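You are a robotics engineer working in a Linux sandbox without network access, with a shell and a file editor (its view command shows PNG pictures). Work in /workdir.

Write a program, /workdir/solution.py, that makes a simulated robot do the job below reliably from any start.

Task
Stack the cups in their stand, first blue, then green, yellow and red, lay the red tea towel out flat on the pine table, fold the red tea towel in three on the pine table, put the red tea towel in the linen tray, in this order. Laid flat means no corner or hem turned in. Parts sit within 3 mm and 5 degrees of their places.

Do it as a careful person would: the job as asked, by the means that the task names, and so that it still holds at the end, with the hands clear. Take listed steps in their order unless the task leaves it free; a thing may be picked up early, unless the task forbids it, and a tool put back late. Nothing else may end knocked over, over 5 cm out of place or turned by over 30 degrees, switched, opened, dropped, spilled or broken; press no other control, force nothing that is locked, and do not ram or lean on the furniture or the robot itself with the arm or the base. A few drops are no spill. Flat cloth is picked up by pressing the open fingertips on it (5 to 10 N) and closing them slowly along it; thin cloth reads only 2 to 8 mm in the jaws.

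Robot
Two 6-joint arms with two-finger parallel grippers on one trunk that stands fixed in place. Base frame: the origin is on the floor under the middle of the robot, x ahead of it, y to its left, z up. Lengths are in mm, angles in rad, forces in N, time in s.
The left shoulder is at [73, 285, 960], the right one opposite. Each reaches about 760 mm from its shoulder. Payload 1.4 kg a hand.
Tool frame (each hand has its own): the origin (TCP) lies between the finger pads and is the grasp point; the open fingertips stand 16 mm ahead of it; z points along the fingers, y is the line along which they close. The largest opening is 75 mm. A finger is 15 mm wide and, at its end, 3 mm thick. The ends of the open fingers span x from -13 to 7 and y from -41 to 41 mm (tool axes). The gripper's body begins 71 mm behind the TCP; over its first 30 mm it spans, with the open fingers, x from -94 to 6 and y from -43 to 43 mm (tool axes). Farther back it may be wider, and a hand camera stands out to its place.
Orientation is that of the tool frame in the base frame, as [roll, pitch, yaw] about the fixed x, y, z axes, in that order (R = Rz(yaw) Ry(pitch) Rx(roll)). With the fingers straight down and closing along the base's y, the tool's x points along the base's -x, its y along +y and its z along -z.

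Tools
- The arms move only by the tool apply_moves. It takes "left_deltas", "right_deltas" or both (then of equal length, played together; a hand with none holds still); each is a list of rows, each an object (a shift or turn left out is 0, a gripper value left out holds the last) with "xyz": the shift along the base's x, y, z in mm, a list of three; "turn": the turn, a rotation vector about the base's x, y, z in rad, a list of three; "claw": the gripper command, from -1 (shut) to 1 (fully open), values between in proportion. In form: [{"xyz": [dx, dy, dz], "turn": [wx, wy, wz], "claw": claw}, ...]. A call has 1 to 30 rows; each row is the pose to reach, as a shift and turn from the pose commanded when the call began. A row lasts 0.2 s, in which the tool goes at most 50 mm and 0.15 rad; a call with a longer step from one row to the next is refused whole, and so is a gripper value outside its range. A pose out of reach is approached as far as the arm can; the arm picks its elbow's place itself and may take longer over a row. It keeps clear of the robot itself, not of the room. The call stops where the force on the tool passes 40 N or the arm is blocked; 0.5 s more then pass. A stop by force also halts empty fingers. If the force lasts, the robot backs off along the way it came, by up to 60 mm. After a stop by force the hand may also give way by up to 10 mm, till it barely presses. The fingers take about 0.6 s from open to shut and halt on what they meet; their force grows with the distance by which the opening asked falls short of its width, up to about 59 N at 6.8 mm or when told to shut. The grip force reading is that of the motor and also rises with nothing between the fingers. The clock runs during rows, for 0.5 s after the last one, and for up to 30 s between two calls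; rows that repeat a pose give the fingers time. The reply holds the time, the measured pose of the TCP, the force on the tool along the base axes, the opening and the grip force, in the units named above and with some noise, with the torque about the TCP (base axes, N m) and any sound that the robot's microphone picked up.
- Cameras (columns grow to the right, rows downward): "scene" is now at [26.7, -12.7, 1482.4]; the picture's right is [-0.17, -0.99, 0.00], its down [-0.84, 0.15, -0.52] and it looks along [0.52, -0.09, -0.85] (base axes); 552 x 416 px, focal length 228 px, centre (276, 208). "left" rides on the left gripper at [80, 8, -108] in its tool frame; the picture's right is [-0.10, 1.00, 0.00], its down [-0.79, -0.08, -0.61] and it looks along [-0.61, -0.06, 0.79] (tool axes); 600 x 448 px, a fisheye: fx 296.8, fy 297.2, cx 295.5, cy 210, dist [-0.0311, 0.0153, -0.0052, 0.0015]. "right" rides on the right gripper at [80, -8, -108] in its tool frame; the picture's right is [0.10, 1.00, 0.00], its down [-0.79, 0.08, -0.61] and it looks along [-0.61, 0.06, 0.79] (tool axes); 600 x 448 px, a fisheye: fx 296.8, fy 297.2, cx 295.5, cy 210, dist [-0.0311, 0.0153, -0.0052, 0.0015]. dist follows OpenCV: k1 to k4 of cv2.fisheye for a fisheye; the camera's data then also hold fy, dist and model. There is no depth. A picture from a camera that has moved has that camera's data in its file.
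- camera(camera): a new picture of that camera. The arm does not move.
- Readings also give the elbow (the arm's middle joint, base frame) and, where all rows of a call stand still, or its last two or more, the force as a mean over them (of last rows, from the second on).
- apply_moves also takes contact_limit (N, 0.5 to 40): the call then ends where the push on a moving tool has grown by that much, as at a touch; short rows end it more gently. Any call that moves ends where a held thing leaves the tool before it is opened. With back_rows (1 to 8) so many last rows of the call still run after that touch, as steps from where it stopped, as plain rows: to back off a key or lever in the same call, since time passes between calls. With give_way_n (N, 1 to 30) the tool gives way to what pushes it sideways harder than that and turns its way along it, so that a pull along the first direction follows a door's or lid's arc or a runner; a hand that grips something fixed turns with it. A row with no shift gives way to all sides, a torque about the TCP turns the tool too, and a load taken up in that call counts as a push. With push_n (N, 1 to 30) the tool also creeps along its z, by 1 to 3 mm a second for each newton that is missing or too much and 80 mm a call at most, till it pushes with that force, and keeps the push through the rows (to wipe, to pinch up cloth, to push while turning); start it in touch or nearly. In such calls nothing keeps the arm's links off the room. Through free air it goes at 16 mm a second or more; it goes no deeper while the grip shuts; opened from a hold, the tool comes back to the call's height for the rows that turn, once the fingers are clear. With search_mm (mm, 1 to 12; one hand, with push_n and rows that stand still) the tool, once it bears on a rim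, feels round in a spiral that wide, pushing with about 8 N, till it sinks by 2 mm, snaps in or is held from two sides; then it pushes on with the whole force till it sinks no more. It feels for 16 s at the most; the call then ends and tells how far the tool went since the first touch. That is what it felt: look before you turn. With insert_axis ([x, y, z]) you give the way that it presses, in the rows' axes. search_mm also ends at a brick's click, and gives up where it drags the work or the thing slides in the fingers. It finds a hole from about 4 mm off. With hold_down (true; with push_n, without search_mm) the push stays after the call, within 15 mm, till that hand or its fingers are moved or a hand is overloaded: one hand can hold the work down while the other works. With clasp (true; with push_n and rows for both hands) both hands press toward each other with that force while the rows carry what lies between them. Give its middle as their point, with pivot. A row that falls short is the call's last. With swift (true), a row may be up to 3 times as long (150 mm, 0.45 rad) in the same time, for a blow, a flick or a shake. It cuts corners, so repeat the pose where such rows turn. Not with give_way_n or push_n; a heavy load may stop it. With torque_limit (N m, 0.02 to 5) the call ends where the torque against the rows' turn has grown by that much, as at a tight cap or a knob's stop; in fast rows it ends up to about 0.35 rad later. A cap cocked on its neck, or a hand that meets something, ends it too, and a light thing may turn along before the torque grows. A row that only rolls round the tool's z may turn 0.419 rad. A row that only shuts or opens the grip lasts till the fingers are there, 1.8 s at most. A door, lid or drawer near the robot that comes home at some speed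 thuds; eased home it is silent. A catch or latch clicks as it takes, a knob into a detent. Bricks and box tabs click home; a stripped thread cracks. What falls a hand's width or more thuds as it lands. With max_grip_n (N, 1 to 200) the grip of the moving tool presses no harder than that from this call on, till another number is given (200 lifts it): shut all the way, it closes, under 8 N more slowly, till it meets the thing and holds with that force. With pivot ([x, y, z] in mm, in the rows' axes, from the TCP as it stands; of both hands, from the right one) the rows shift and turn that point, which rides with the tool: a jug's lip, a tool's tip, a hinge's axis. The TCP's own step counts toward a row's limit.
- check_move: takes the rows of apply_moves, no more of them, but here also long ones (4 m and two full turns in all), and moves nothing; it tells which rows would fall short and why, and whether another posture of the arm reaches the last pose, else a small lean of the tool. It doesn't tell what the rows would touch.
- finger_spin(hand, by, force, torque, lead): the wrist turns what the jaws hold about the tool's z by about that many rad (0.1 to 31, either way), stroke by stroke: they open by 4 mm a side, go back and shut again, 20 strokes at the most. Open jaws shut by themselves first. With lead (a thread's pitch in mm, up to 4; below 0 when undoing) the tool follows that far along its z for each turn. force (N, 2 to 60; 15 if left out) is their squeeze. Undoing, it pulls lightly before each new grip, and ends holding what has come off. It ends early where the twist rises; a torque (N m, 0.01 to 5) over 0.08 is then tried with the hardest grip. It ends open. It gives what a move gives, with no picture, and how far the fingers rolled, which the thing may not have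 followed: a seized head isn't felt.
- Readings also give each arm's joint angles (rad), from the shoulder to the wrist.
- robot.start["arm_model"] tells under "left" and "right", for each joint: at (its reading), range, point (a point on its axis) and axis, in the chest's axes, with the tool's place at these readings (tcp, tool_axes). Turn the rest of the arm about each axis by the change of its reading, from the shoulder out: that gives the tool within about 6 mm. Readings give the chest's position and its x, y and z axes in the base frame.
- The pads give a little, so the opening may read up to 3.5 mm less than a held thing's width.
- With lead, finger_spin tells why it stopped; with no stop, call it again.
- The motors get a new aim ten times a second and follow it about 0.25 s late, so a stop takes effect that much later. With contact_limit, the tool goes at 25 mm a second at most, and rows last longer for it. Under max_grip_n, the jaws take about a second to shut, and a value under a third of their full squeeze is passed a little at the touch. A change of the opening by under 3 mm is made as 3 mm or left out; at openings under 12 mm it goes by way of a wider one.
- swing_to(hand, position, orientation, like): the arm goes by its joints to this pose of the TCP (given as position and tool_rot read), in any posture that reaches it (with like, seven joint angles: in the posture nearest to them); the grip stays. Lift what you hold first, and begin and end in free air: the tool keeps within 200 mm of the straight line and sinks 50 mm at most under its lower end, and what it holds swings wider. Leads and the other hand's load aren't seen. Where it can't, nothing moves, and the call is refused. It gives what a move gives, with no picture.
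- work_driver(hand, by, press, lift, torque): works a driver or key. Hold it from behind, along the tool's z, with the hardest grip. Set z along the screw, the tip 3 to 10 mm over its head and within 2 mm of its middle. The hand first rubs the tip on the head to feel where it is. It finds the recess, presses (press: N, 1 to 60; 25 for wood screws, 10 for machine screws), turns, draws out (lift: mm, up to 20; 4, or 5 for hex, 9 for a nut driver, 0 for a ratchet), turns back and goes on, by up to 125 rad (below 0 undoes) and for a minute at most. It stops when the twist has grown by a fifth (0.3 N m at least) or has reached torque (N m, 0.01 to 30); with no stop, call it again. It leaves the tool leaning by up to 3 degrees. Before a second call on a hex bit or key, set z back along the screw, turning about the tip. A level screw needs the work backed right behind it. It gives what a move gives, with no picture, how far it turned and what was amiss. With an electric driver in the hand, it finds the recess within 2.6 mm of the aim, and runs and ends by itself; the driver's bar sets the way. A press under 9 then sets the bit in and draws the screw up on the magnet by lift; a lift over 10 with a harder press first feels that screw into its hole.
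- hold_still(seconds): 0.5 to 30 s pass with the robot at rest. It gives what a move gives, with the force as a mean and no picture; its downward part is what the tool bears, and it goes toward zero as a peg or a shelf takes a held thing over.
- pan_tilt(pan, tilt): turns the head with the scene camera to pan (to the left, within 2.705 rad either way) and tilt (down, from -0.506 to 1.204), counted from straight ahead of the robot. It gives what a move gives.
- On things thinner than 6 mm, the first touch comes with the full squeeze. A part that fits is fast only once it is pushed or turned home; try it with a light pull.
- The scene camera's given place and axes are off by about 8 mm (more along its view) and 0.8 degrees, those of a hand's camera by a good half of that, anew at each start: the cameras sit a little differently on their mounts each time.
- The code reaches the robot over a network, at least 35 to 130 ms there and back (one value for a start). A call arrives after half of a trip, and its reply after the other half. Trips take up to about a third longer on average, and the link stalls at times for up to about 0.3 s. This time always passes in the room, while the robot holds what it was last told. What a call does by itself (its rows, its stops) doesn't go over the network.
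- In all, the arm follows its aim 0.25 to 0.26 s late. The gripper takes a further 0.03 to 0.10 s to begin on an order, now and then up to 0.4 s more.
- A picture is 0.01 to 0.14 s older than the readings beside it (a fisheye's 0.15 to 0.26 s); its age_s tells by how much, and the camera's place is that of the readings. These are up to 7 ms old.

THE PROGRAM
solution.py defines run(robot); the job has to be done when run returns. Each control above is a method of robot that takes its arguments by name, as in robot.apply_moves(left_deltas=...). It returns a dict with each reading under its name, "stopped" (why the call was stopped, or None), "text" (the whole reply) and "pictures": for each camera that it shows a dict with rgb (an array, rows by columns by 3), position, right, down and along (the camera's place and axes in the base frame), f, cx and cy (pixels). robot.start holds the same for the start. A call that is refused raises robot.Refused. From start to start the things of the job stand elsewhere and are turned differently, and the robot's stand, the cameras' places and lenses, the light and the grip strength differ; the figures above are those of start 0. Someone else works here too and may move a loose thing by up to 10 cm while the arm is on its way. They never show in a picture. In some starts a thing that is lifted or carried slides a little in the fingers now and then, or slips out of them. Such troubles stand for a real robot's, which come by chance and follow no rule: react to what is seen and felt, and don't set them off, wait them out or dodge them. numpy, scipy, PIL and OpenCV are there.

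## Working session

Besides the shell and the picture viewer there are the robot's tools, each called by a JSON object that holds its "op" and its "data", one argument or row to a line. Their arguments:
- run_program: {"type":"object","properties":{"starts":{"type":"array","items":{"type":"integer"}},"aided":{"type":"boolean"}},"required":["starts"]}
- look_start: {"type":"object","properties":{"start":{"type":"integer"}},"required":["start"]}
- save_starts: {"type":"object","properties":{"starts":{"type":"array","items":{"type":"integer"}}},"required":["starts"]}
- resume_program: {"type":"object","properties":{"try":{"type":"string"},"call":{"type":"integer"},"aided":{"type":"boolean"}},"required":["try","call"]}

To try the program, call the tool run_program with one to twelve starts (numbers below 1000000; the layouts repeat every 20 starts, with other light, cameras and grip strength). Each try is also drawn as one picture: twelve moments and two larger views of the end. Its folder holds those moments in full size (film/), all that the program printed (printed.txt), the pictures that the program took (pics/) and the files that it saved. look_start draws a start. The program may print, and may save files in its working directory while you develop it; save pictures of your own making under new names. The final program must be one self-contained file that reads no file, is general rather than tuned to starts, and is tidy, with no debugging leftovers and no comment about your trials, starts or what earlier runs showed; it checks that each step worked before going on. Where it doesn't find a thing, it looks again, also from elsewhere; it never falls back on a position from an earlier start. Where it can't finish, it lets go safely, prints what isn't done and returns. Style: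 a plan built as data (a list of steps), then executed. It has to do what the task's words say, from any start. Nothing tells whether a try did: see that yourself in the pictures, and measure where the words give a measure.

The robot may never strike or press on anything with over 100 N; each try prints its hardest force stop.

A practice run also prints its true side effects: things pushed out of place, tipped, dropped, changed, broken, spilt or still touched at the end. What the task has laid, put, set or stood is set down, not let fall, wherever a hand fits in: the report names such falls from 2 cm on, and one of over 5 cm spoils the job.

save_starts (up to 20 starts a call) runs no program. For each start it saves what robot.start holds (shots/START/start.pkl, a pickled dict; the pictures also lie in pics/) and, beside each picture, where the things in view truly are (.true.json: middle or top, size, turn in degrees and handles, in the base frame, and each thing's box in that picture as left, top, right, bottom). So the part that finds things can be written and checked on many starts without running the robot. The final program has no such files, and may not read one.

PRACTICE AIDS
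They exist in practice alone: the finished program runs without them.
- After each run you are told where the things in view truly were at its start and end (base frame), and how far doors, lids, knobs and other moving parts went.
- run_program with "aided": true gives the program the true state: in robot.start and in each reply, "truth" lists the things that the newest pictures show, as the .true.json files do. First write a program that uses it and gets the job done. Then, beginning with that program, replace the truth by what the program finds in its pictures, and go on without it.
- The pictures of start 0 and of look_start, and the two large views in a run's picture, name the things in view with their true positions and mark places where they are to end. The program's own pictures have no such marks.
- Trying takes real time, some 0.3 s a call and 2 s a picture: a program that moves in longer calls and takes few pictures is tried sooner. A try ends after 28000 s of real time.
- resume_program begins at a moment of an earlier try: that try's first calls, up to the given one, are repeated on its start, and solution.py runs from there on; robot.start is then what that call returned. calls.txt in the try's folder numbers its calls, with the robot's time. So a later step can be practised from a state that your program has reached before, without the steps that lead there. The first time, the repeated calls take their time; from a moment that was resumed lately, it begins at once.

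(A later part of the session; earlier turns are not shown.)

View /workdir/view/m.png

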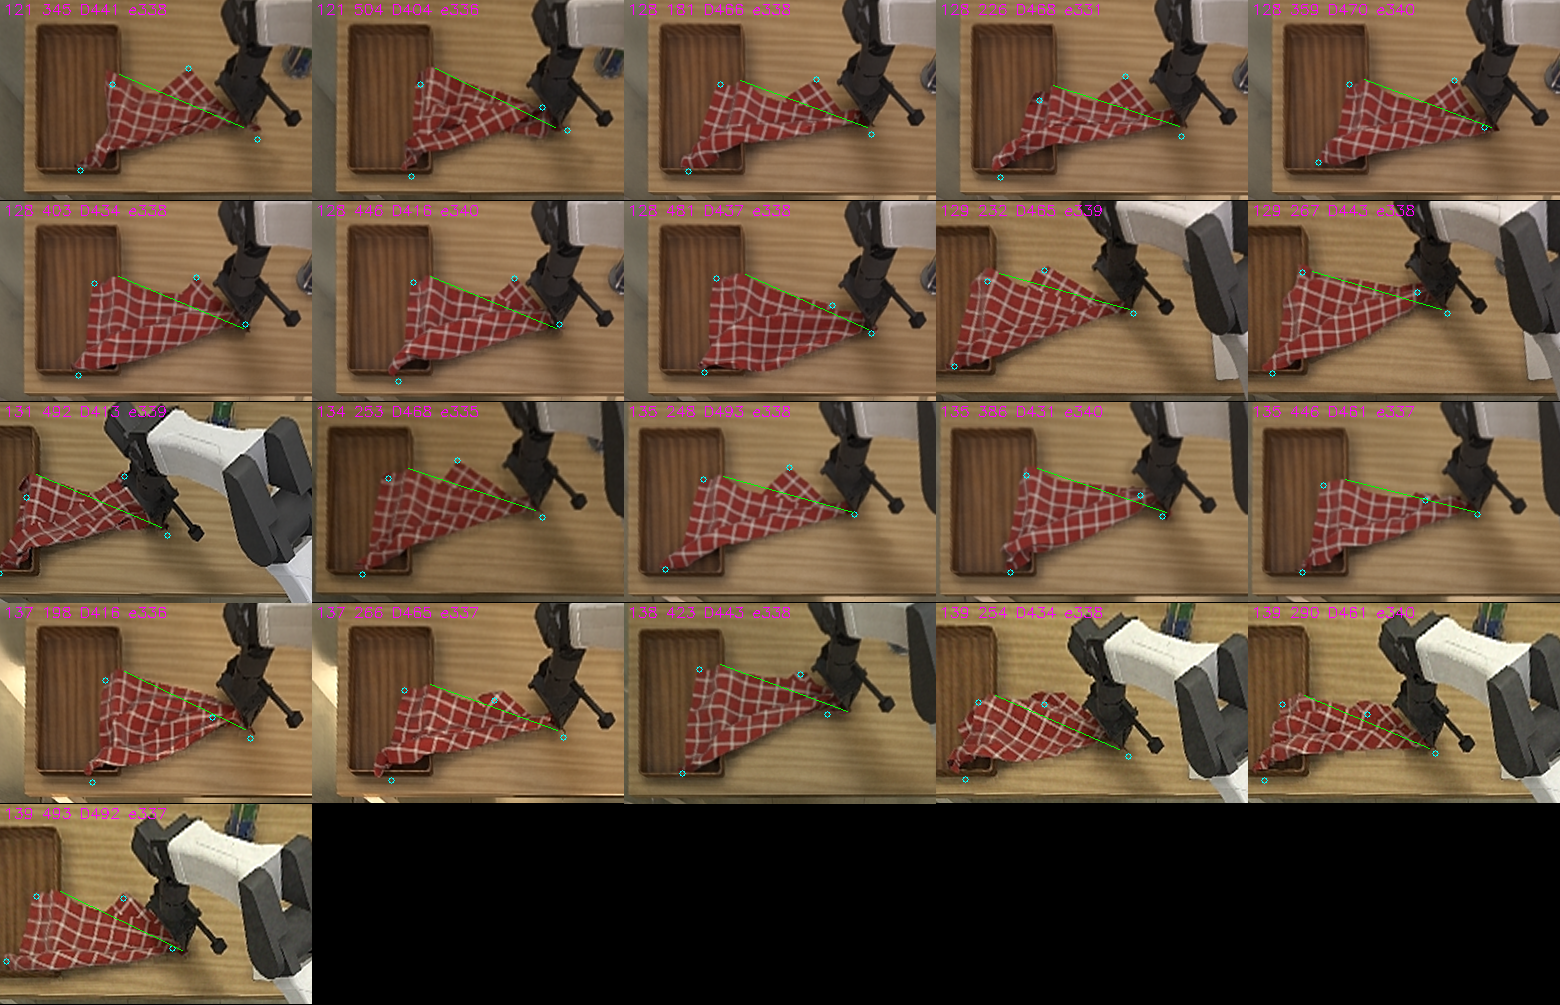

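```bash
cd /workdir; ls; wc -l src/*; ls dev; ls runs | tail -20
```

```text
__pycache__
dev
pics
runs
shots
solution.py
src
src_bak_030
src_bak_031
start0
view
   147 src/a_geometry.py
   176 src/b_view.py
   239 src/c_calibration.py
   437 src/d_things.py
   112 src/e_room.py
   173 src/f_motion.py
   164 src/g_worker.py
   330 src/h_cups.py
   224 src/i_pinching.py
    65 src/j_outline.py
   403 src/k_towel.py
    55 src/l_plan.py
  2525 total
ba.py
base0.py
build.sh
calcheck.py
calib.py
cam0.py
crowns.py
crowns2.py
e1.py
e10.py
e11.py
e12.py
e13.py
e14.py
e2.py
e3.py
e4.py
e5.py
e6.py
e7.py
e8.py
e9.py
edit.py
fake.py
fake2.py
fitflat.py
flat.py
handles0.pkl
handles1.pkl
handleset.py
handleset2.py
handletest.py
handleviews.pkl
hangs.py
harness.py
heapview.py
ht2.py
ht3.py
intray.py
jointfit.py
jointfit_g.py
k_towel_rib.py
kin.py
load.py
mont.py
outl.py
overlay.py
pics.py
plan.py
plancheck.py
plantest.py
pnp.py
reach.py
sidetest.py
spots.py
src_022
stiff.py
stocktest.py
sumt.py
surv.py
tailpos.py
tails.py
thingcheck.py
traycheck.py
tw.py
031_start103
031_start104
031_start105
031_start106
031_start111
031_start113
031_start116
031_start119
032_start121
032_start127
032_start128
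032_start129
032_start130
032_start131
032_start132
032_start134
032_start135
032_start137
032_start138
032_start139
```

```bash
cd /workdir; cat src/k_towel.py
```

```text
# ---------------------------------------------------------------- spreading, folding and putting away the towel

TOWEL_LENGTH, TOWEL_WIDTH = 2 * TOWEL_HALF
PACKET_HALF = TOWEL_HALF / [3, 1]
HANG_Z, NEAREST_X, CROWN_YAW = TOUCH_Z + 490, 240.0, deg(20)
PINCH_OPENING, PINCH_FORCE, SMOOTH_FORCE = 46.0, 9.0, 4.0
HEM_INSET, HEM_SPANS = 10.0, (185.0, 280.0)
FIRST_TRAIL = (25, 90, 370), (330, -45, 70)
TRAILS = {"left": ((75, -105, 480), (380, 120, 190)), "right": ((75, 65, 480), (380, -70, 190))}
CREASE_INSET, CREASE_BACK, RIB_OPENING, RIB_AHEAD = 30.0, 19.0, 75.0, 14.0


@dataclass
class Corner:
    """A corner of the towel's outline, the way out of it, and where and how to pinch beside it."""
    tip: np.ndarray
    outward: np.ndarray
    inset: np.ndarray
    yaw: float
    feed: np.ndarray = None


class Launderer:
    """Works on the towel in the lane between the tray and the stand, its length pointing ahead."""

    def __init__(self, worker):
        self.worker, self.rig, self.hands = worker, worker.rig, Pincher(worker)
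        self.near = self.middle = None
        self.doubted = False

    @property
    def room(self):
        return self.worker.room

    def find_lane(self):
        """The table's near edge, and the middle of a lane that keeps off the tray and the stand."""
        room = self.room
        self.hands.mind_room()
        self.near = room.table.centre[0] - TABLE_HALF[0] + 4
        heights, middles = room.heights({"towel"}, 0.0), np.arange(-200.0, 250.0, 4.0)
        things = (heights > TABLE_Z + 3) & (room.table.outside(room.grid) < -5) & (room.grid[..., 0] > MOUNT_FRONT)
        gaps = np.abs(room.grid[things][:, 1] - middles[:, None]) - TOWEL_HALF[1]
        tall = gaps[:, heights[things] > TRAY_TOP].min(1, initial=np.inf)
        cost = 4 * np.maximum(26 - gaps.min(1), 0) + 3 * np.maximum(45 - tall, 0) + np.maximum(105 - tall, 0)
        self.middle = middles[(cost + 0.1 * np.abs(middles)).argmin()]

    def place(self, ahead, left, height):
        """A point given from the middle of the lane's near end."""
        return np.array([self.near + ahead, self.middle + left, TOUCH_Z + height])

    def in_lane(self, span, *path):
        """Stages for both hands in the lane, from pairs of x and height."""
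        return [abreast(self.place(x - self.near, 0, height), span) for x, height in path]

    def outline(self, view, area):
        outline = Outline(view, area, [cup.world(CUP_HULL) for colour, cup in self.room.all_cups().items() if colour == "red"])
        return None if outline.border is None else outline

    def survey(self, whole=True):
        """The towel as the scene camera sees it; with whole, the things round it are found anew too."""
        table, view = self.room.table, self.rig.look("scene")
        if whole:
            self.worker.follow_stock(view)
            self.find_lane()
        outline = self.outline(view, Slab(table.centre, table.yaw, table.half + 30, CLOTH_Z))
        if outline is None:
            raise Failure("the towel is not to be seen")
        self.room.heap[:] = 0
        self.room.heap[self.room.cells(outline.points)] = 70 if outline.size < 0.35 else 35
        trace("SURVEY", outline.size, 2 * outline.rectangle().half, outline.shortfall(TOWEL_HALF), outline.shortfall(PACKET_HALF), "lane", self.middle, truth_text())
        return outline

    def sharpen(self, hand, corner, doubt):
        """Measures a corner anew with a hand's camera; False if it is not within the doubt of its place."""
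        outline = self.outline(self.rig.look(hand), Slab(corner.tip[:2], 0.0, np.full(2, doubt + 50), CLOTH_Z))
        tip = outline and outline.extreme(corner.outward, corner.tip, doubt + 25)
        trace("sharpen", hand, corner.tip, None if tip is None else tip - corner.tip)
        if tip is None or length(tip - corner.tip) > doubt:
            return False
        corner.tip = tip
        return True

    def spots_for(self, corners, deeper=0.0):
        """Where to pinch beside the corners: a little farther in, if a hand has no room there."""
        def spot(corner, depth):
            return self.hands.on_floor(Spot(corner.tip + corner.inset - depth * corner.outward, corner.yaw))

        spots = {hand: spot(corner, deeper) for hand, corner in corners.items()}
        for hand, corner in corners.items():
            for depth in deeper + np.array([0, 8, 16, 28, 42]):
                spots[hand] = spot(corner, depth)
                if self.hands.can_pinch(hand, spots):
                    break
            else:
                raise Slip("the %s hand has no room to pinch" % hand)
        return spots

    def take(self, corners, opening=PINCH_OPENING, force=PINCH_FORCE):
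        """Pinches the towel beside the corners, one for each hand; a miss is tried again farther in.
        Where a hand's camera does not bear a corner out, the scene camera is asked once more."""
        missing = corners
        for tries in range(4):
            self.hands.hover(self.spots_for(missing))
            agreed = [self.sharpen(hand, corner, 25.0) for hand, corner in missing.items()]
            if not tries:
                self.doubted = not (all(agreed) or self.doubted)
                if self.doubted:
                    raise Slip("the towel is not where it was")
            feeds = {hand: corner.feed for hand, corner in missing.items() if corner.feed is not None}
            self.hands.pinch(self.spots_for(missing, 4.0 * tries), opening + 6 * tries, force + tries, feeds)
            missing = {hand: corner for hand, corner in corners.items() if hand not in self.hands.holders}
            if not missing:
                return
            self.hands.let_go(missing)
        raise Slip("the fingers do not catch the towel")

    def end_corners(self, outline, facing, held=None):
        """The corners of the side that faces a heading, for both hands, or None if it is no short hem.
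        held is the right hand's corner, if that is in its fingers already."""
        one = outline.extreme(heading(facing - deg(45))) if held is None else at_height(held, CLOTH_Z)
        other = outline.extreme(heading(facing + deg(45)), one, TOWEL_WIDTH + 40)
        tips = sorted((one, one if other is None else other), key=lambda tip: -tip[1])
        across = unit(tips[0] - tips[1])
        yaw = wrap(bearing(across) - np.pi / 2)
        body = -heading(yaw) * np.sign(np.cos(yaw - facing))
        trace("end", np.degrees(facing), *tips, length(tips[0] - tips[1]), np.degrees([outline.angle(tip) for tip in tips]))
        if length(tips[0] - tips[1]) < (240 if held is None else 185) or max(map(outline.angle, tips)) > deg(140):
            return None
        return {hand: Corner(tip, unit(SIDE[hand] * across - body), HEM_INSET * body - 24 * SIDE[hand] * across, yaw,
                             -SIDE[hand] * across) for hand, tip in zip(HANDS, tips)}

    def put_down(self):
        """Lays whatever the hands still hold in the lane, and takes them away."""
        hands = self.hands
        holders = hands.holding(hands.holders)
        idle = [hand for hand in hands.spots if hand not in holders]
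        if idle:
            hands.let_go(idle)
            hands.park(idle)
        if holders and max(hands.spots[hand].point[2] for hand in holders) > TOUCH_Z + 60:
            for point in (170, 0, 400), (170, 0, 200), (230, 0, 35):
                stage = abreast(self.place(*point), 200.0 * (len(holders) - 1))
                with suppress(Slip):
                    hands.glide({hand: stage[hand] for hand in holders}, free=False)
        if holders:
            hands.let_go(holders)
        hands.park()

    def take_anywhere(self, hand, outline):
        """Pinches the towel where it lies thickest, if possible well away from the tray's rim."""
        hands = self.hands
        points = sorted(outline.inmost(), key=lambda point: abs(self.room.tray.outside(point)) < 60)
        spots = (hands.on_floor(Spot(point, -SIDE[hand] * deg(30))) for point in points)
        spot = first(spot for spot in spots if hands.can_pinch(hand, {hand: spot}))
        for opening in (50.0, 65.0, 75.0) if spot else ():
            hands.hover({hand: spot})
            hands.pinch({hand: spot}, opening, 3.0 if outline.size < 0.3 else PINCH_FORCE)
            if hands.holders:
                return
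            hands.let_go([hand])
        raise Slip("the fingers do not catch the towel")

    def shift_aside(self):
        """Lifts the heap and piles it up again on the free spot that is farthest to the left."""
        hands, room = self.hands, self.room
        outline = self.survey()
        spots = room.table.grid(10.0, 110.0).reshape(-1, 3)
        spots = spots[(room.heights({"towel"}, 100.0)[room.cells(spots)] <= TABLE_Z) & (spots[:, 0] < 540)]
        if not len(spots):
            raise Failure("there is no room to put the towel aside")
        spot = Spot(spots[(spots[:, 1] - 0.1 * np.abs(spots[:, 0] - self.near - 200)).argmax()])
        try:
            self.take_anywhere("left", outline)
            hands.carry({"left": hands.spots["left"].at(330)}, {"left": spot.at(360)}, {"left": spot.at(45)})
            hands.let_go(["left"])
        finally:
            self.put_down()
        self.worker.search()

    def trail(self, holder, path=None):
        """Trails the hanging towel over the table so that its lowest corner is left lying free;
        returns the way in which that tail points."""
        start, end = (self.place(*point) for point in path or TRAILS[holder])
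        self.hands.carry({holder: Spot(at_height(self.place(170, 0, 0), start[2] + 40))}, {holder: Spot(start + 30 * UP)}, step=26.0)
        self.hands.carry({holder: Spot(start)}, {holder: Spot(end)})
        return unit(level(start - end))

    def take_tail(self, hand, way):
        outline = self.survey(whole=False)
        tip = outline.extreme(way)
        outward = unit(tip - outline.around(tip, 70.0).mean(0))
        self.doubted = True
        self.take({hand: Corner(tip, outward, -20 * outward, bearing(-outward))})

    def release(self, hand):
        self.hands.let_go([hand])
        self.hands.park([hand])

    def hand_over(self, giver):
        """Lets the towel hang from the other hand alone."""
        side = SIDE[giver]
        self.hands.carry({giver: Spot(self.place(160, side * 130, 360)), OTHER[giver]: Spot(self.place(160, -side * 50, 500))},
                         step=26.0)
        self.release(giver)

    def lay_crown(self):
        """Lays the towel down from two opposite corners; the right hand keeps its hold. The towel then lies
        doubled along its diagonal with a short hem free. False if the hands do not hold such corners."""
        hands = self.hands
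        hands.carry(abreast(self.place(220, 60, 400), 380, 0.0, deg(20)))
        span = hands.stretch(505)
        trace("DIAGONAL", span, truth_text())
        self.rig.look("scene")
        if span < 400:
            self.hand_over("left")
            return False
        end = self.place(min(205, 425 - self.near), -125, 14) + span / 2 * heading(CROWN_YAW + np.pi / 2)
        stages = [abreast(end + ahead * heading(CROWN_YAW) + height * UP, span, CROWN_YAW, deg(20))
                  for ahead, height in ((285, 300), (260, 235), (0, 0))]
        x, y, _ = stages[-1]["left"].point
        stages[-1]["left"].point[:] = max(x, self.near + 45), y - max(self.near + 45 - x, 0) / 4, TRAY_TOP + 25
        hands.carry(*stages)
        self.release("left")
        return True

    def find_hem(self, outline):
        """Hangs the towel by the two corners of a short hem; returns their span. The lowest point of a
        hanging towel is a corner, and the lowest when it hangs by that one is the opposite corner."""
        self.take_anywhere("left", outline)
        way = self.trail("left", FIRST_TRAIL)
        self.release("left")
        self.take_tail("left", way)
        for _ in range(5):
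            self.take_tail("right", self.trail("left"))
            corners = self.lay_crown() and self.end_corners(self.survey(whole=False), CROWN_YAW - deg(56),
                                                            self.hands.fingertips("right"))
            if corners:
                self.doubted = True
                self.take({"left": corners["left"]})
                span = self.hang(590.0)
                if HEM_SPANS[0] < span < HEM_SPANS[1]:
                    return span
            else:
                self.take_tail("left", self.trail("right"))
            self.hand_over("right")
        raise Slip("no hem was found")

    def hang(self, x):
        """Lifts the towel clear of the table by the held hem, and draws that taut; returns its span."""
        span = min(self.hands.span(), 240.0)
        middle = (self.hands.spots["left"].point + self.hands.spots["right"].point) / 2
        self.hands.carry(*self.in_lane(span - 12, ((middle[0] + self.near + 250) / 2, 250), (x, HANG_Z - TOUCH_Z)), step=26.0)
        span = self.hands.stretch(320) + 2
        trace("HANG", span)
        self.rig.look("scene")
        return span

    def lay_toward(self, span):
        """Drags the hanging towel toward the robot, so that its far end lies smooth, and drops the rest on it."""
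        last = max(NEAREST_X, self.near + 30)
        self.hands.carry(*self.in_lane(span, (650, 470), (last, 190), (last + 90, 14)))
        self.hands.let_go(HANDS)

    def lay_away(self, corners):
        """Hangs the towel by its far corners and lays it out, drawing it up over the table's edge."""
        wanted = self.near + TOWEL_LENGTH + 12
        inset = np.clip(wanted - self.farthest(TOWEL_WIDTH - 2 * PINCH_OPENING), HEM_INSET, 45)
        for corner in corners.values():
            corner.inset = corner.inset - (inset - HEM_INSET) * heading(corner.yaw)
        self.take(corners)
        span = self.hang(self.near + 90)
        far = min(wanted - inset, self.farthest(span))
        trace("away", wanted, far, inset, span)
        self.hands.carry(*self.in_lane(span, (self.near - 25, 470), (self.near - 15, 400), (self.near + 200, 200),
                                       (far - 70, 35), (far, 6)), step=18.0)
        self.hands.smooth_out({hand: heading(SIDE[hand] * np.pi / 2) for hand in HANDS},
                              min((TOWEL_WIDTH - span) / 2 + 12, 75.0), SMOOTH_FORCE)

    def farthest(self, span):
        """How far ahead both hands can bring their fingertips down with their elbows still bent."""
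        for x in np.arange(770.0, 600.0, -5.0):
            spots = self.in_lane(span, (x, 0))[0]
            postures = [self.hands.posture(hand, spots) for hand in HANDS]
            if all(q is not None and q[2] > 0.72 for q in postures):
                return x
        return 600.0

    def lies_flat(self, outline, slack=0.0):
        return outline.size > 0.925 - slack / 400 and outline.shortfall(TOWEL_HALF) < 26 + slack

    def lies_folded(self, outline, slack=0.0):
        return 0.28 < outline.size < 0.39 + slack / 400 and outline.shortfall(PACKET_HALF) < 17 + slack

    def lies_in_tray(self, outline):
        sides = np.sort(2 * outline.rectangle().half)
        trace("TRAY", self.room.tray.outside(outline.border).max(), sides, self.room.tray.local(outline.points.mean(0)))
        return self.room.tray.outside(outline.border).max() < 12 and 0.28 < outline.size < 0.42 and sides[1] > 260

    def spread(self):
        """Lays the towel by one end and then by the other, for the free end straightens as it hangs."""
        far_end_smooth, setbacks = False, 0
        for tries in range(24):
            outline = self.survey()
            if self.lies_flat(outline, 5.0 if tries > 5 else 0.0):
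                return
            far = setbacks < 3 and far_end_smooth and outline.size > 0.35 and self.end_corners(outline, 0.0)
            near = setbacks < 2 and outline.size > 0.8 and self.end_corners(outline, np.pi)
            trace("DO", "away" if far else "toward" if near else "hem")
            try:
                if far:
                    self.lay_away(far)
                elif near:
                    self.take(near)
                    self.lay_toward(self.hang(590.0))
                    setbacks += 1
                else:
                    self.lay_toward(self.find_hem(outline))
                    setbacks = 0
                far_end_smooth = not far
                self.hands.park()
            except Slip as slip:
                trace("SLIP", slip)
                far_end_smooth, setbacks = far_end_smooth and not self.hands.holders, setbacks + 1
                self.put_down()
        raise Failure("the towel does not lie flat")

    def fold(self):
        """Pinches a crease across the towel a third of the way along, draws the towel back within
        easy reach, and lays the crease on the far hem, which leaves three layers."""
        hands, outline = self.hands, self.survey()
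        if not self.lies_flat(outline, 8.0):
            raise Slip("the towel does not lie flat")
        towel = outline.rectangle()
        ahead, left = heading(towel.yaw), heading(towel.yaw + np.pi / 2)

        def corner(hand, x, end, along):
            side = SIDE[hand]
            return Corner(towel.world([x, side * towel.half[1]]), unit(end * ahead + side * left),
                          along * ahead - CREASE_INSET * side * left, towel.yaw + np.pi / 2)

        self.take({hand: corner(hand, -towel.half[0], -1, towel.half[0] * 2 / 3) for hand in HANDS})
        span = hands.span()
        far = max(self.near + 190, 470.0) - towel.centre[0]

        def stage(back, height):
            return abreast(towel.world([far - back, 0], TOUCH_Z + height), span, towel.yaw, turn=np.pi / 2)

        hands.carry({hand: spot.by(-30 * ahead).at(150) for hand, spot in hands.spots.items()}, stage(190, 160), step=16.0)
        self.rig.look("scene")
        ends = {hand: corner(hand, far, 1, 0.0) for hand in HANDS}
        for path in ([(140, 108)], [(75, 48)], [(CREASE_BACK + 10, 18), (CREASE_BACK, 8)]):
            for hand in HANDS:
                self.sharpen(hand, ends[hand], 45.0)
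            trace("far", truth_text())
            middle = (ends["left"].tip + ends["right"].tip) / 2
            yaw = bearing(ends["left"].tip - ends["right"].tip) - np.pi / 2
            hands.carry(*[abreast(at_height(middle - back * heading(yaw), TOUCH_Z + height), span, yaw, turn=np.pi / 2)
                          for back, height in path], step=14.0)
        trace("laid", *[err(self.rig, hand) for hand in HANDS])
        self.rig.look("left")
        hands.let_go(HANDS, 26.0)
        hands.park()
        if not self.lies_folded(self.survey()):
            raise Slip("the towel is not folded in three")

    def carry_packet(self, packet):
        """Pinches a rib across the folded towel's left end, and lays the towel lengthwise into the tray."""
        hands = self.hands
        ahead, left, inset = heading(packet.yaw), heading(packet.yaw + np.pi / 2), RIB_OPENING / 2 + 6
        rib = Corner(packet.world(packet.half), unit(ahead + left), (RIB_AHEAD - packet.half[0]) * ahead - inset * left, packet.yaw)
        self.take({"left": rib}, RIB_OPENING, PINCH_FORCE + 5)
        hang = 2 * packet.half[1] - inset - RIB_OPENING / 2
        hands.carry({"left": Spot(packet.world([0, 30], TOUCH_Z + 160), packet.yaw)},
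                    {"left": Spot(packet.world([0, -20], TOUCH_Z + hang + 60), packet.yaw)}, step=18.0)
        self.worker.follow_stock(self.rig.look("scene"))
        tray = self.room.tray
        last = packet.half[1] - hang + 16

        def over(x, height):
            point = tray.world([x, 14.0], TOUCH_Z + height)
            return {"left": Spot(point, tray.yaw + np.pi / 2, np.clip((point[0] + 0.7 * height - 480) / 260, 0, 1.3))}

        hands.carry(over(0, hang + 60), over(last + hang + 34, hang + 55))
        self.rig.look("scene")
        hands.carry(over(last + hang + 14, hang + 10), over(last + 56, 72), over(last + 88, 14), over(last + 2, 10), step=16.0)
        hands.smooth_out({"left": -1.3 * heading(tray.yaw)}, RIB_OPENING, 3.0)
        hands.park()

    def put_away(self):
        for _ in range(4):
            outline = self.survey()
            if self.lies_in_tray(outline):
                return
            if not self.lies_folded(outline, 4.0):
                break
            try:
                self.carry_packet(outline.rectangle())
            except Slip as slip:
                trace("SLIP", slip)
                self.put_down()
        raise Slip("the towel does not lie folded in the tray")
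```

```bash
cd /workdir; cat src/i_pinching.py src/j_outline.py src/l_plan.py
```

```text
# ---------------------------------------------------------------- handling cloth

OTHER = {"left": "right", "right": "left"}
SIDE = {"left": 1, "right": -1}
FINGER_END = np.array([2.0, 0.0, 16.0])
TOUCH_Z = TABLE_Z + 6
JOINT_STIFFNESS = 1000 * np.array([80.0, 80.0, 80.0, 10.0, 10.0, 10.0])
HELD_OPENING, EASY_ELBOW = 0.8, 1.1
POSTURES = sorted((0.8 * toe ** 2 + lean ** 2, toe, lean)
                  for toe, lean in product(deg(np.arange(-96, 97, 6)), deg(np.arange(-24, 118, 3))))
PINCH_POSTURES = [(cost, toe, lean) for cost, toe, lean in POSTURES if abs(toe) < deg(55) and lean < deg(64)]


class Spot(NamedTuple):
    """A place for the fingertips. They close across the heading yaw; tilt swings them ahead of the robot."""
    point: np.ndarray
    yaw: float = 0.0
    tilt: float = 0.0

    def at(self, height):
        return self._replace(point=at_height(self.point, TOUCH_Z + height))

    def by(self, shift):
        return self._replace(point=self.point + shift)


def abreast(middle, span, yaw=0.0, toe=0.0, turn=0.0):
    """Spots for both hands side by side, facing yaw; each hand toes in, and both turn, by the angles given."""
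    across = heading(yaw + np.pi / 2)
    return {hand: Spot(middle + SIDE[hand] * span / 2 * across, yaw + turn - SIDE[hand] * toe) for hand in HANDS}


def elbow_room(hand, spots):
    """The way to the other hand, and how far this one may reach out along it."""
    if OTHER[hand] not in spots:
        return UP, np.inf
    gap = level(spots[OTHER[hand]].point - spots[hand].point)
    own, other = (hand_points(50.0) @ tool(spots[name].yaw).T @ unit(gap) for name in (hand, OTHER[hand]))
    return unit(gap), (length(gap) + own.max() + other.min()) / 2 - 9


class Pincher:
    """Takes hold of cloth and moves it."""

    def __init__(self, worker):
        self.worker, self.rig, self.arms = worker, worker.rig, worker.arms
        self.spots, self.holders = {}, set()
        self.heights = None

    def mind_room(self):
        self.heights = self.worker.room.heights({"towel"}, 8.0)
        self.heights[self.heights <= BOARD_TOP] = TABLE_Z - 8

    def posture(self, hand, spots, postures=POSTURES, margin=0.07):
        """Joint angles that put the fingertips on the hand's spot: as upright and as true to its heading
        as the room, the other hand and an easy bend of the elbow allow. None if there are none."""
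        point, yaw, tilt = spots[hand]
        way, room = elbow_room(hand, spots)
        points, least, best = np.vstack([hand_points(50.0), FINGER_END]), np.inf, None
        for cost, toe, lean in postures:
            if cost > least:
                break
            axes = rot([0, -tilt, 0]) @ tool(yaw + toe, lean)
            pose = point - axes @ FINGER_END + 5 * abs(np.sin(lean)) * UP, axes
            q = self.arms[hand].solve(pose)
            cost += 4 * max(EASY_ELBOW - q[2], 0) ** 2
            if (cost < least and joint_margin(q) > margin and ((carried(pose, points) - point) @ way).max() < room
                    and self.worker.fits(hand, pose, self.heights, points, 2.0, margin)):
                least, best = cost, q
        return best

    def can_pinch(self, hand, spots):
        return self.posture(hand, {**self.spots, **spots}, PINCH_POSTURES) is not None

    def on_floor(self, spot):
        return spot.at(self.worker.room.floor(spot.point) - TABLE_Z)

    def fingertips(self, hand):
        return carried(self.arms[hand].pose, FINGER_END)

    def joints(self, hand):
        """Joint angles for the hand's spot, or for one a little above it."""
        for rise in (0, 10, 20, 45):
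            q = self.posture(hand, {**self.spots, hand: self.spots[hand].by(rise * UP)})
            if q is not None:
                return q
        raise Slip("the %s hand cannot reach %s" % (hand, np.round(self.spots[hand].point)))

    def glide(self, *stages, step=22.0, opening=None, free=True):
        """Takes the fingertips along straight lines through the stages, each a spot for every hand."""
        tracks, before = {hand: [self.arms[hand].goal] for hand in stages[0]}, dict(self.spots)
        try:
            for stage in stages:
                parts = int(max(length(spot.point - self.spots[hand].point) for hand, spot in stage.items()) / 45) + 1
                first = dict(self.spots)
                for share in np.linspace(0, 1, parts + 1)[1:]:
                    self.spots.update({hand: Spot(*(a + share * (b - a) for a, b in zip(first[hand], spot)))
                                       for hand, spot in stage.items()})
                    goals = {hand: self.joints(hand) for hand in stage}
                    rows = max(max(length(forward(hand, q)[0] - forward(hand, tracks[hand][-1])[0]) / step,
                                   np.abs(q - tracks[hand][-1]).max() / (0.006 * step)) for hand, q in goals.items())
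                    for hand, q in goals.items():
                        tracks[hand] += list(np.linspace(tracks[hand][-1], q, max(round(rows), 1) + 1)[1:])
        except Slip:
            self.spots = before
            raise
        claws = None if opening is None else {hand: [claw_for(opening)] for hand in tracks}
        done = self.rig.follow({hand: track[1:] for hand, track in tracks.items()}, claws, free)
        if not done:
            self.spots.update({hand: self.spots[hand]._replace(point=self.fingertips(hand)) for hand in tracks})
        return done

    def carry(self, *stages, step=20.0):
        """A glide during which the cloth has to stay in the fingers."""
        for _ in range(3):
            done = self.glide(*stages, step=step, free=False)
            if self.holding(self.holders) != self.holders:
                break
            if done:
                return
            hand = min(stages[0])
            stages = stages[np.argmin([length(stage[hand].point - self.spots[hand].point) for stage in stages]):]
        raise Slip("the towel slipped")

    def moved(self, hands, shift):
        return {hand: self.spots[hand].by(shift) for hand in hands}

    def hover(self, spots):
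        """Brings the open hands to where their fingers point at the spots from a little way off."""
        self.spots.update({hand: spot.by(10 * UP) for hand, spot in spots.items()})
        poses = {hand: self.arms[hand].pose_at(self.joints(hand)) for hand in spots}
        poses = {hand: shifted(pose, 10 * UP - 85 * pose[1][:, 2]) for hand, pose in poses.items()}
        self.spots.update({hand: spots[hand]._replace(point=carried(pose, FINGER_END)) for hand, pose in poses.items()})
        self.rig.follow({hand: self.worker.route(hand, pose) for hand, pose in poses.items()}, {hand: [1.0] for hand in spots})

    def bear(self, hand, force, shifts):
        """Joint aims that take the goal through the shifts and press the fingertips down without
        letting them slide."""
        arm = self.arms[hand]
        track = [arm.solve(shifted(arm.pose_at(arm.goal), shift)) for shift in shifts]
        arm.goal = track[-1]
        give = jacobian(hand, arm.goal)[:3].T @ -UP / JOINT_STIFFNESS
        return [aim + part * give for aim, part in zip(arm.aims(track)[0], np.broadcast_to(force, len(track)))]

    def press(self, hands, force):
        """Presses the fingertips down on their spots, going deeper till the table is felt."""
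        for hand in hands:
            self.arms[hand].goal = self.joints(hand)
        done = self.rig.send({hand: self.bear(hand, force * np.linspace(0, 1, 4), np.zeros((4, 3))) for hand in hands})
        for _ in range(3):
            hands = [hand for hand in hands if self.arms[hand].force[2] < 0.55 * force]
            if not done or not hands:
                break
            done = self.rig.send({hand: self.bear(hand, force, [-3.5 * UP]) for hand in hands})
        return done

    def stroke(self, shifts, force, *openings):
        """Moves the pressing fingertips along the cloth, a row for each opening."""
        shares = np.linspace(0, 1, len(openings) + 1)[1:, None]
        self.spots.update({hand: self.spots[hand].by(shift) for hand, shift in shifts.items()})
        return self.rig.send({hand: self.bear(hand, force, shares * shift) for hand, shift in shifts.items()},
                             {hand: [claw_for(opening) for opening in openings] for hand in shifts})

    def work_fingers(self, hands, *openings):
        return self.rig.call([{hand: (self.arms[hand].aim, claw_for(opening)) for hand in hands} for opening in openings], {})

    def pinch(self, spots, opening, force, feeds=None):
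        """Presses the fingertips on the cloth, shuts them and lifts them a little. While it shuts,
        a hand moves along its feed, so that one finger leaves the cloth under it where it is."""
        self.glide({hand: spot.by(55 * UP) for hand, spot in spots.items()}, opening=opening)
        pressed = self.glide({hand: spot.by(8 * UP) for hand, spot in spots.items()}, step=13.0, free=False)
        self.spots.update(spots)
        pressed = self.press(spots, force if pressed else force / 2)
        trace("pressed", *[err(self.rig, hand) for hand in spots])
        if not (pressed and feeds and self.stroke({hand: feeds[hand] * opening / 2 for hand in spots}, force, 0.0, 0.0)):
            self.work_fingers(spots, 0.0)
        trace("pinched", *[err(self.rig, hand) for hand in spots])
        for _ in range(2):
            if self.glide({hand: self.spots[hand].at(30) for hand in spots}, step=12.0, free=False):
                break
        self.holders |= self.holding(spots)
        for hand in spots: trace("PINCH", hand, opening, force, bool(feeds), "roll %.0f lean %.0f elbow %.2f" % (np.degrees(self.arms[hand].q[5]), np.degrees(np.arccos(-self.arms[hand].pose[1][2, 2])), self.arms[hand].q[2]), self.arms[hand].opening)

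    def holding(self, hands):
        return {hand for hand in hands if self.arms[hand].opening > HELD_OPENING}

    def rise(self, hands):
        self.holders -= set(hands)
        with suppress(Slip):
            self.glide(self.moved(hands, 25 * UP), self.moved(hands, 90 * UP), step=18.0, free=False)

    def let_go(self, hands, opening=40.0):
        self.work_fingers(hands, opening / 2, opening)
        self.rise(hands)

    def smooth_out(self, ways, opening, force):
        """Lets go with the fingertips on the table, so that the outer finger draws the pleat out."""
        self.spots.update({hand: self.on_floor(self.spots[hand]) for hand in ways})
        self.press(ways, force)
        trace("smooth", *[err(self.rig, hand) for hand in ways])
        openings = np.linspace(0, opening, 5)
        if not self.stroke({hand: way * opening / 2 for hand, way in ways.items()}, force, *openings[1:]):
            self.work_fingers(ways, opening)
        trace("smoothed", *[err(self.rig, hand) for hand in ways])
        self.rise(ways)

    def park(self, hands=HANDS):
        self.spots = {hand: spot for hand, spot in self.spots.items() if hand not in hands}
        self.worker.park(hands)

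    def span(self):
        return length(self.spots["left"].point - self.spots["right"].point)

    def stretch(self, most):
        """Parts the hands till the cloth between them pulls; returns how far apart they then are."""
        while True:
            across = unit(self.spots["left"].point - self.spots["right"].point)
            apart = length(self.fingertips("left") - self.fingertips("right"))
            trace("stretch", self.span(), apart, self.arms["left"].opening, self.arms["right"].opening)
            if self.span() - apart > 14 or self.span() > most:
                return apart
            self.carry({hand: self.spots[hand].by(13 * SIDE[hand] * across) for hand in HANDS}, step=14.0)


# ---------------------------------------------------------------- the towel as it lies

TOWEL_HALF = np.array([225.0, 150.0])
CLOTH_Z, PLAN_STEP, BORDER_STEP = TABLE_Z + 2, 2.0, 3.0


def disc(radius):
    size = 2 * int(round(radius / PLAN_STEP)) + 1
    return cv2.getStructuringElement(cv2.MORPH_ELLIPSE, (size, size))


class Outline:
    """The towel from above, as one picture shows it. size is the share of its full area that it covers."""

    def __init__(self, view, area, hidden=()):
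        self.grid = area.grid(PLAN_STEP)
        seen = view.look(clear_of(view, hidden), self.grid) > 0.99
        red = blur(view.look(redness(view).astype(np.float32), self.grid), 0.7) * seen
        red = red > np.clip(0.27 * np.percentile(red, 99), 0.09, 0.22)
        solid = cv2.morphologyEx(red.astype(np.uint8), cv2.MORPH_OPEN, disc(2))
        self.mask = largest(cv2.morphologyEx(solid, cv2.MORPH_CLOSE, disc(12)))
        self.size = self.mask.sum() * PLAN_STEP ** 2 / (4 * TOWEL_HALF.prod())
        self.points = self.grid[self.mask]
        self.border = self.trace_border() if self.size > 0.004 else None

    def trace_border(self):
        cells = max(cv2.findContours(self.mask.astype(np.uint8), cv2.RETR_EXTERNAL, cv2.CHAIN_APPROX_NONE)[0], key=len)[:, 0]
        points = ndimage.gaussian_filter1d(self.grid[cells[:, 1], cells[:, 0]], 1.0, 0, mode="wrap")
        way = np.r_[0, np.cumsum(length(np.diff(points, axis=0)))]
        return np.array([np.interp(np.arange(0, way[-1], BORDER_STEP), way, values) for values in points.T]).T

    def extreme(self, way, near=None, reach=50.0):
        """The point of the border that lies farthest along a way, of those near a point; or None."""
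        border = self.border if near is None else self.border[length(level(self.border - near)) < reach]
        if not len(border):
            return None
        depth = border @ way
        return border[depth > depth.max() - 1.5].mean(0)

    def around(self, point, radius=60.0):
        return self.points[length(level(self.points - point)) < radius]

    def angle(self, tip, radius=60.0):
        """The angle that the cloth fills round a point of the border."""
        return 2 * len(self.around(tip, radius)) * (PLAN_STEP / radius) ** 2

    def inmost(self):
        """Points of the towel, those deepest within its outline first."""
        depth = ndimage.distance_transform_edt(self.mask)[::6, ::6]
        return self.grid[::6, ::6][depth > 0][np.argsort(-depth[depth > 0])]

    def rectangle(self):
        """The smallest rectangle round the towel, its x along the side that points ahead."""
        centre, sides, angle = cv2.minAreaRect(self.border[:, :2].astype(np.float32))
        quarters = int(round(angle / 90))
        return Slab(np.array(centre), deg(angle - 90 * quarters), np.roll(sides, quarters) / 2 + PLAN_STEP / 2, CLOTH_Z)

    def shortfall(self, half):
        """How far the border is from a rectangle of the given size, where it is so most."""
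        fitted = self.rectangle()
        rim = Slab(fitted.centre, fitted.yaw, half, CLOTH_Z)
        gaps = cdist(rim.world(rim.rim(4.0, 0.0)[0]), self.border)
        return float(max(gaps.min(1).max(), gaps.min(0).max()))


# ---------------------------------------------------------------- the plan

class Step(NamedTuple):
    """A part of the job. Its action checks its own result. After a mishap, clear sets down what is
    held and takes the hands away; redo names the step from which the work can be taken up again."""
    name: str
    action: Callable
    clear: Callable = None
    redo: str = None


def make_plan(worker):
    launderer = Launderer(worker)
    stacker = Stacker(worker, launderer.shift_aside)
    spread = "lay the towel out flat"
    return [Step("find the things on the table", worker.calibrate),
            *[Step("stack the %s cup" % colour, partial(stacker.stack, colour), stacker.clear) for colour in CUP_CHROMA],
            Step(spread, launderer.spread, launderer.put_down),
            Step("fold the towel in three", launderer.fold, launderer.put_down, spread),
            Step("put the towel in the tray", launderer.put_away, launderer.put_down, spread)]


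def attempt(name, action):
    """Does an action; returns what went wrong, or None."""
    try:
        action()
    except Exception as trouble:
        print("Could not %s: %s" % (name, trouble))
        trace("TROUBLE", name, trouble, "" if isinstance(trouble, Failure) else _tb.format_exc())
        return trouble
    trace("DONE", name)
    return None


def execute(plan, setbacks=4):
    """Does the steps in their order; returns the names of those that are left undone."""
    names, index = [step.name for step in plan], 0
    while index < len(plan):
        step = plan[index]
        trouble = attempt(step.name, step.action)
        if trouble is None:
            index += 1
            continue
        stuck = step.clear and attempt("clear the hands", step.clear)
        if stuck or not (isinstance(trouble, Slip) and step.redo and setbacks):
            break
        index, setbacks = names.index(step.redo), setbacks - 1
    return names[index:]


def run(robot):
    undone = execute(make_plan(Worker(robot)))
    print("Not done: " + "; ".join(undone) if undone else "The job is done.")
```

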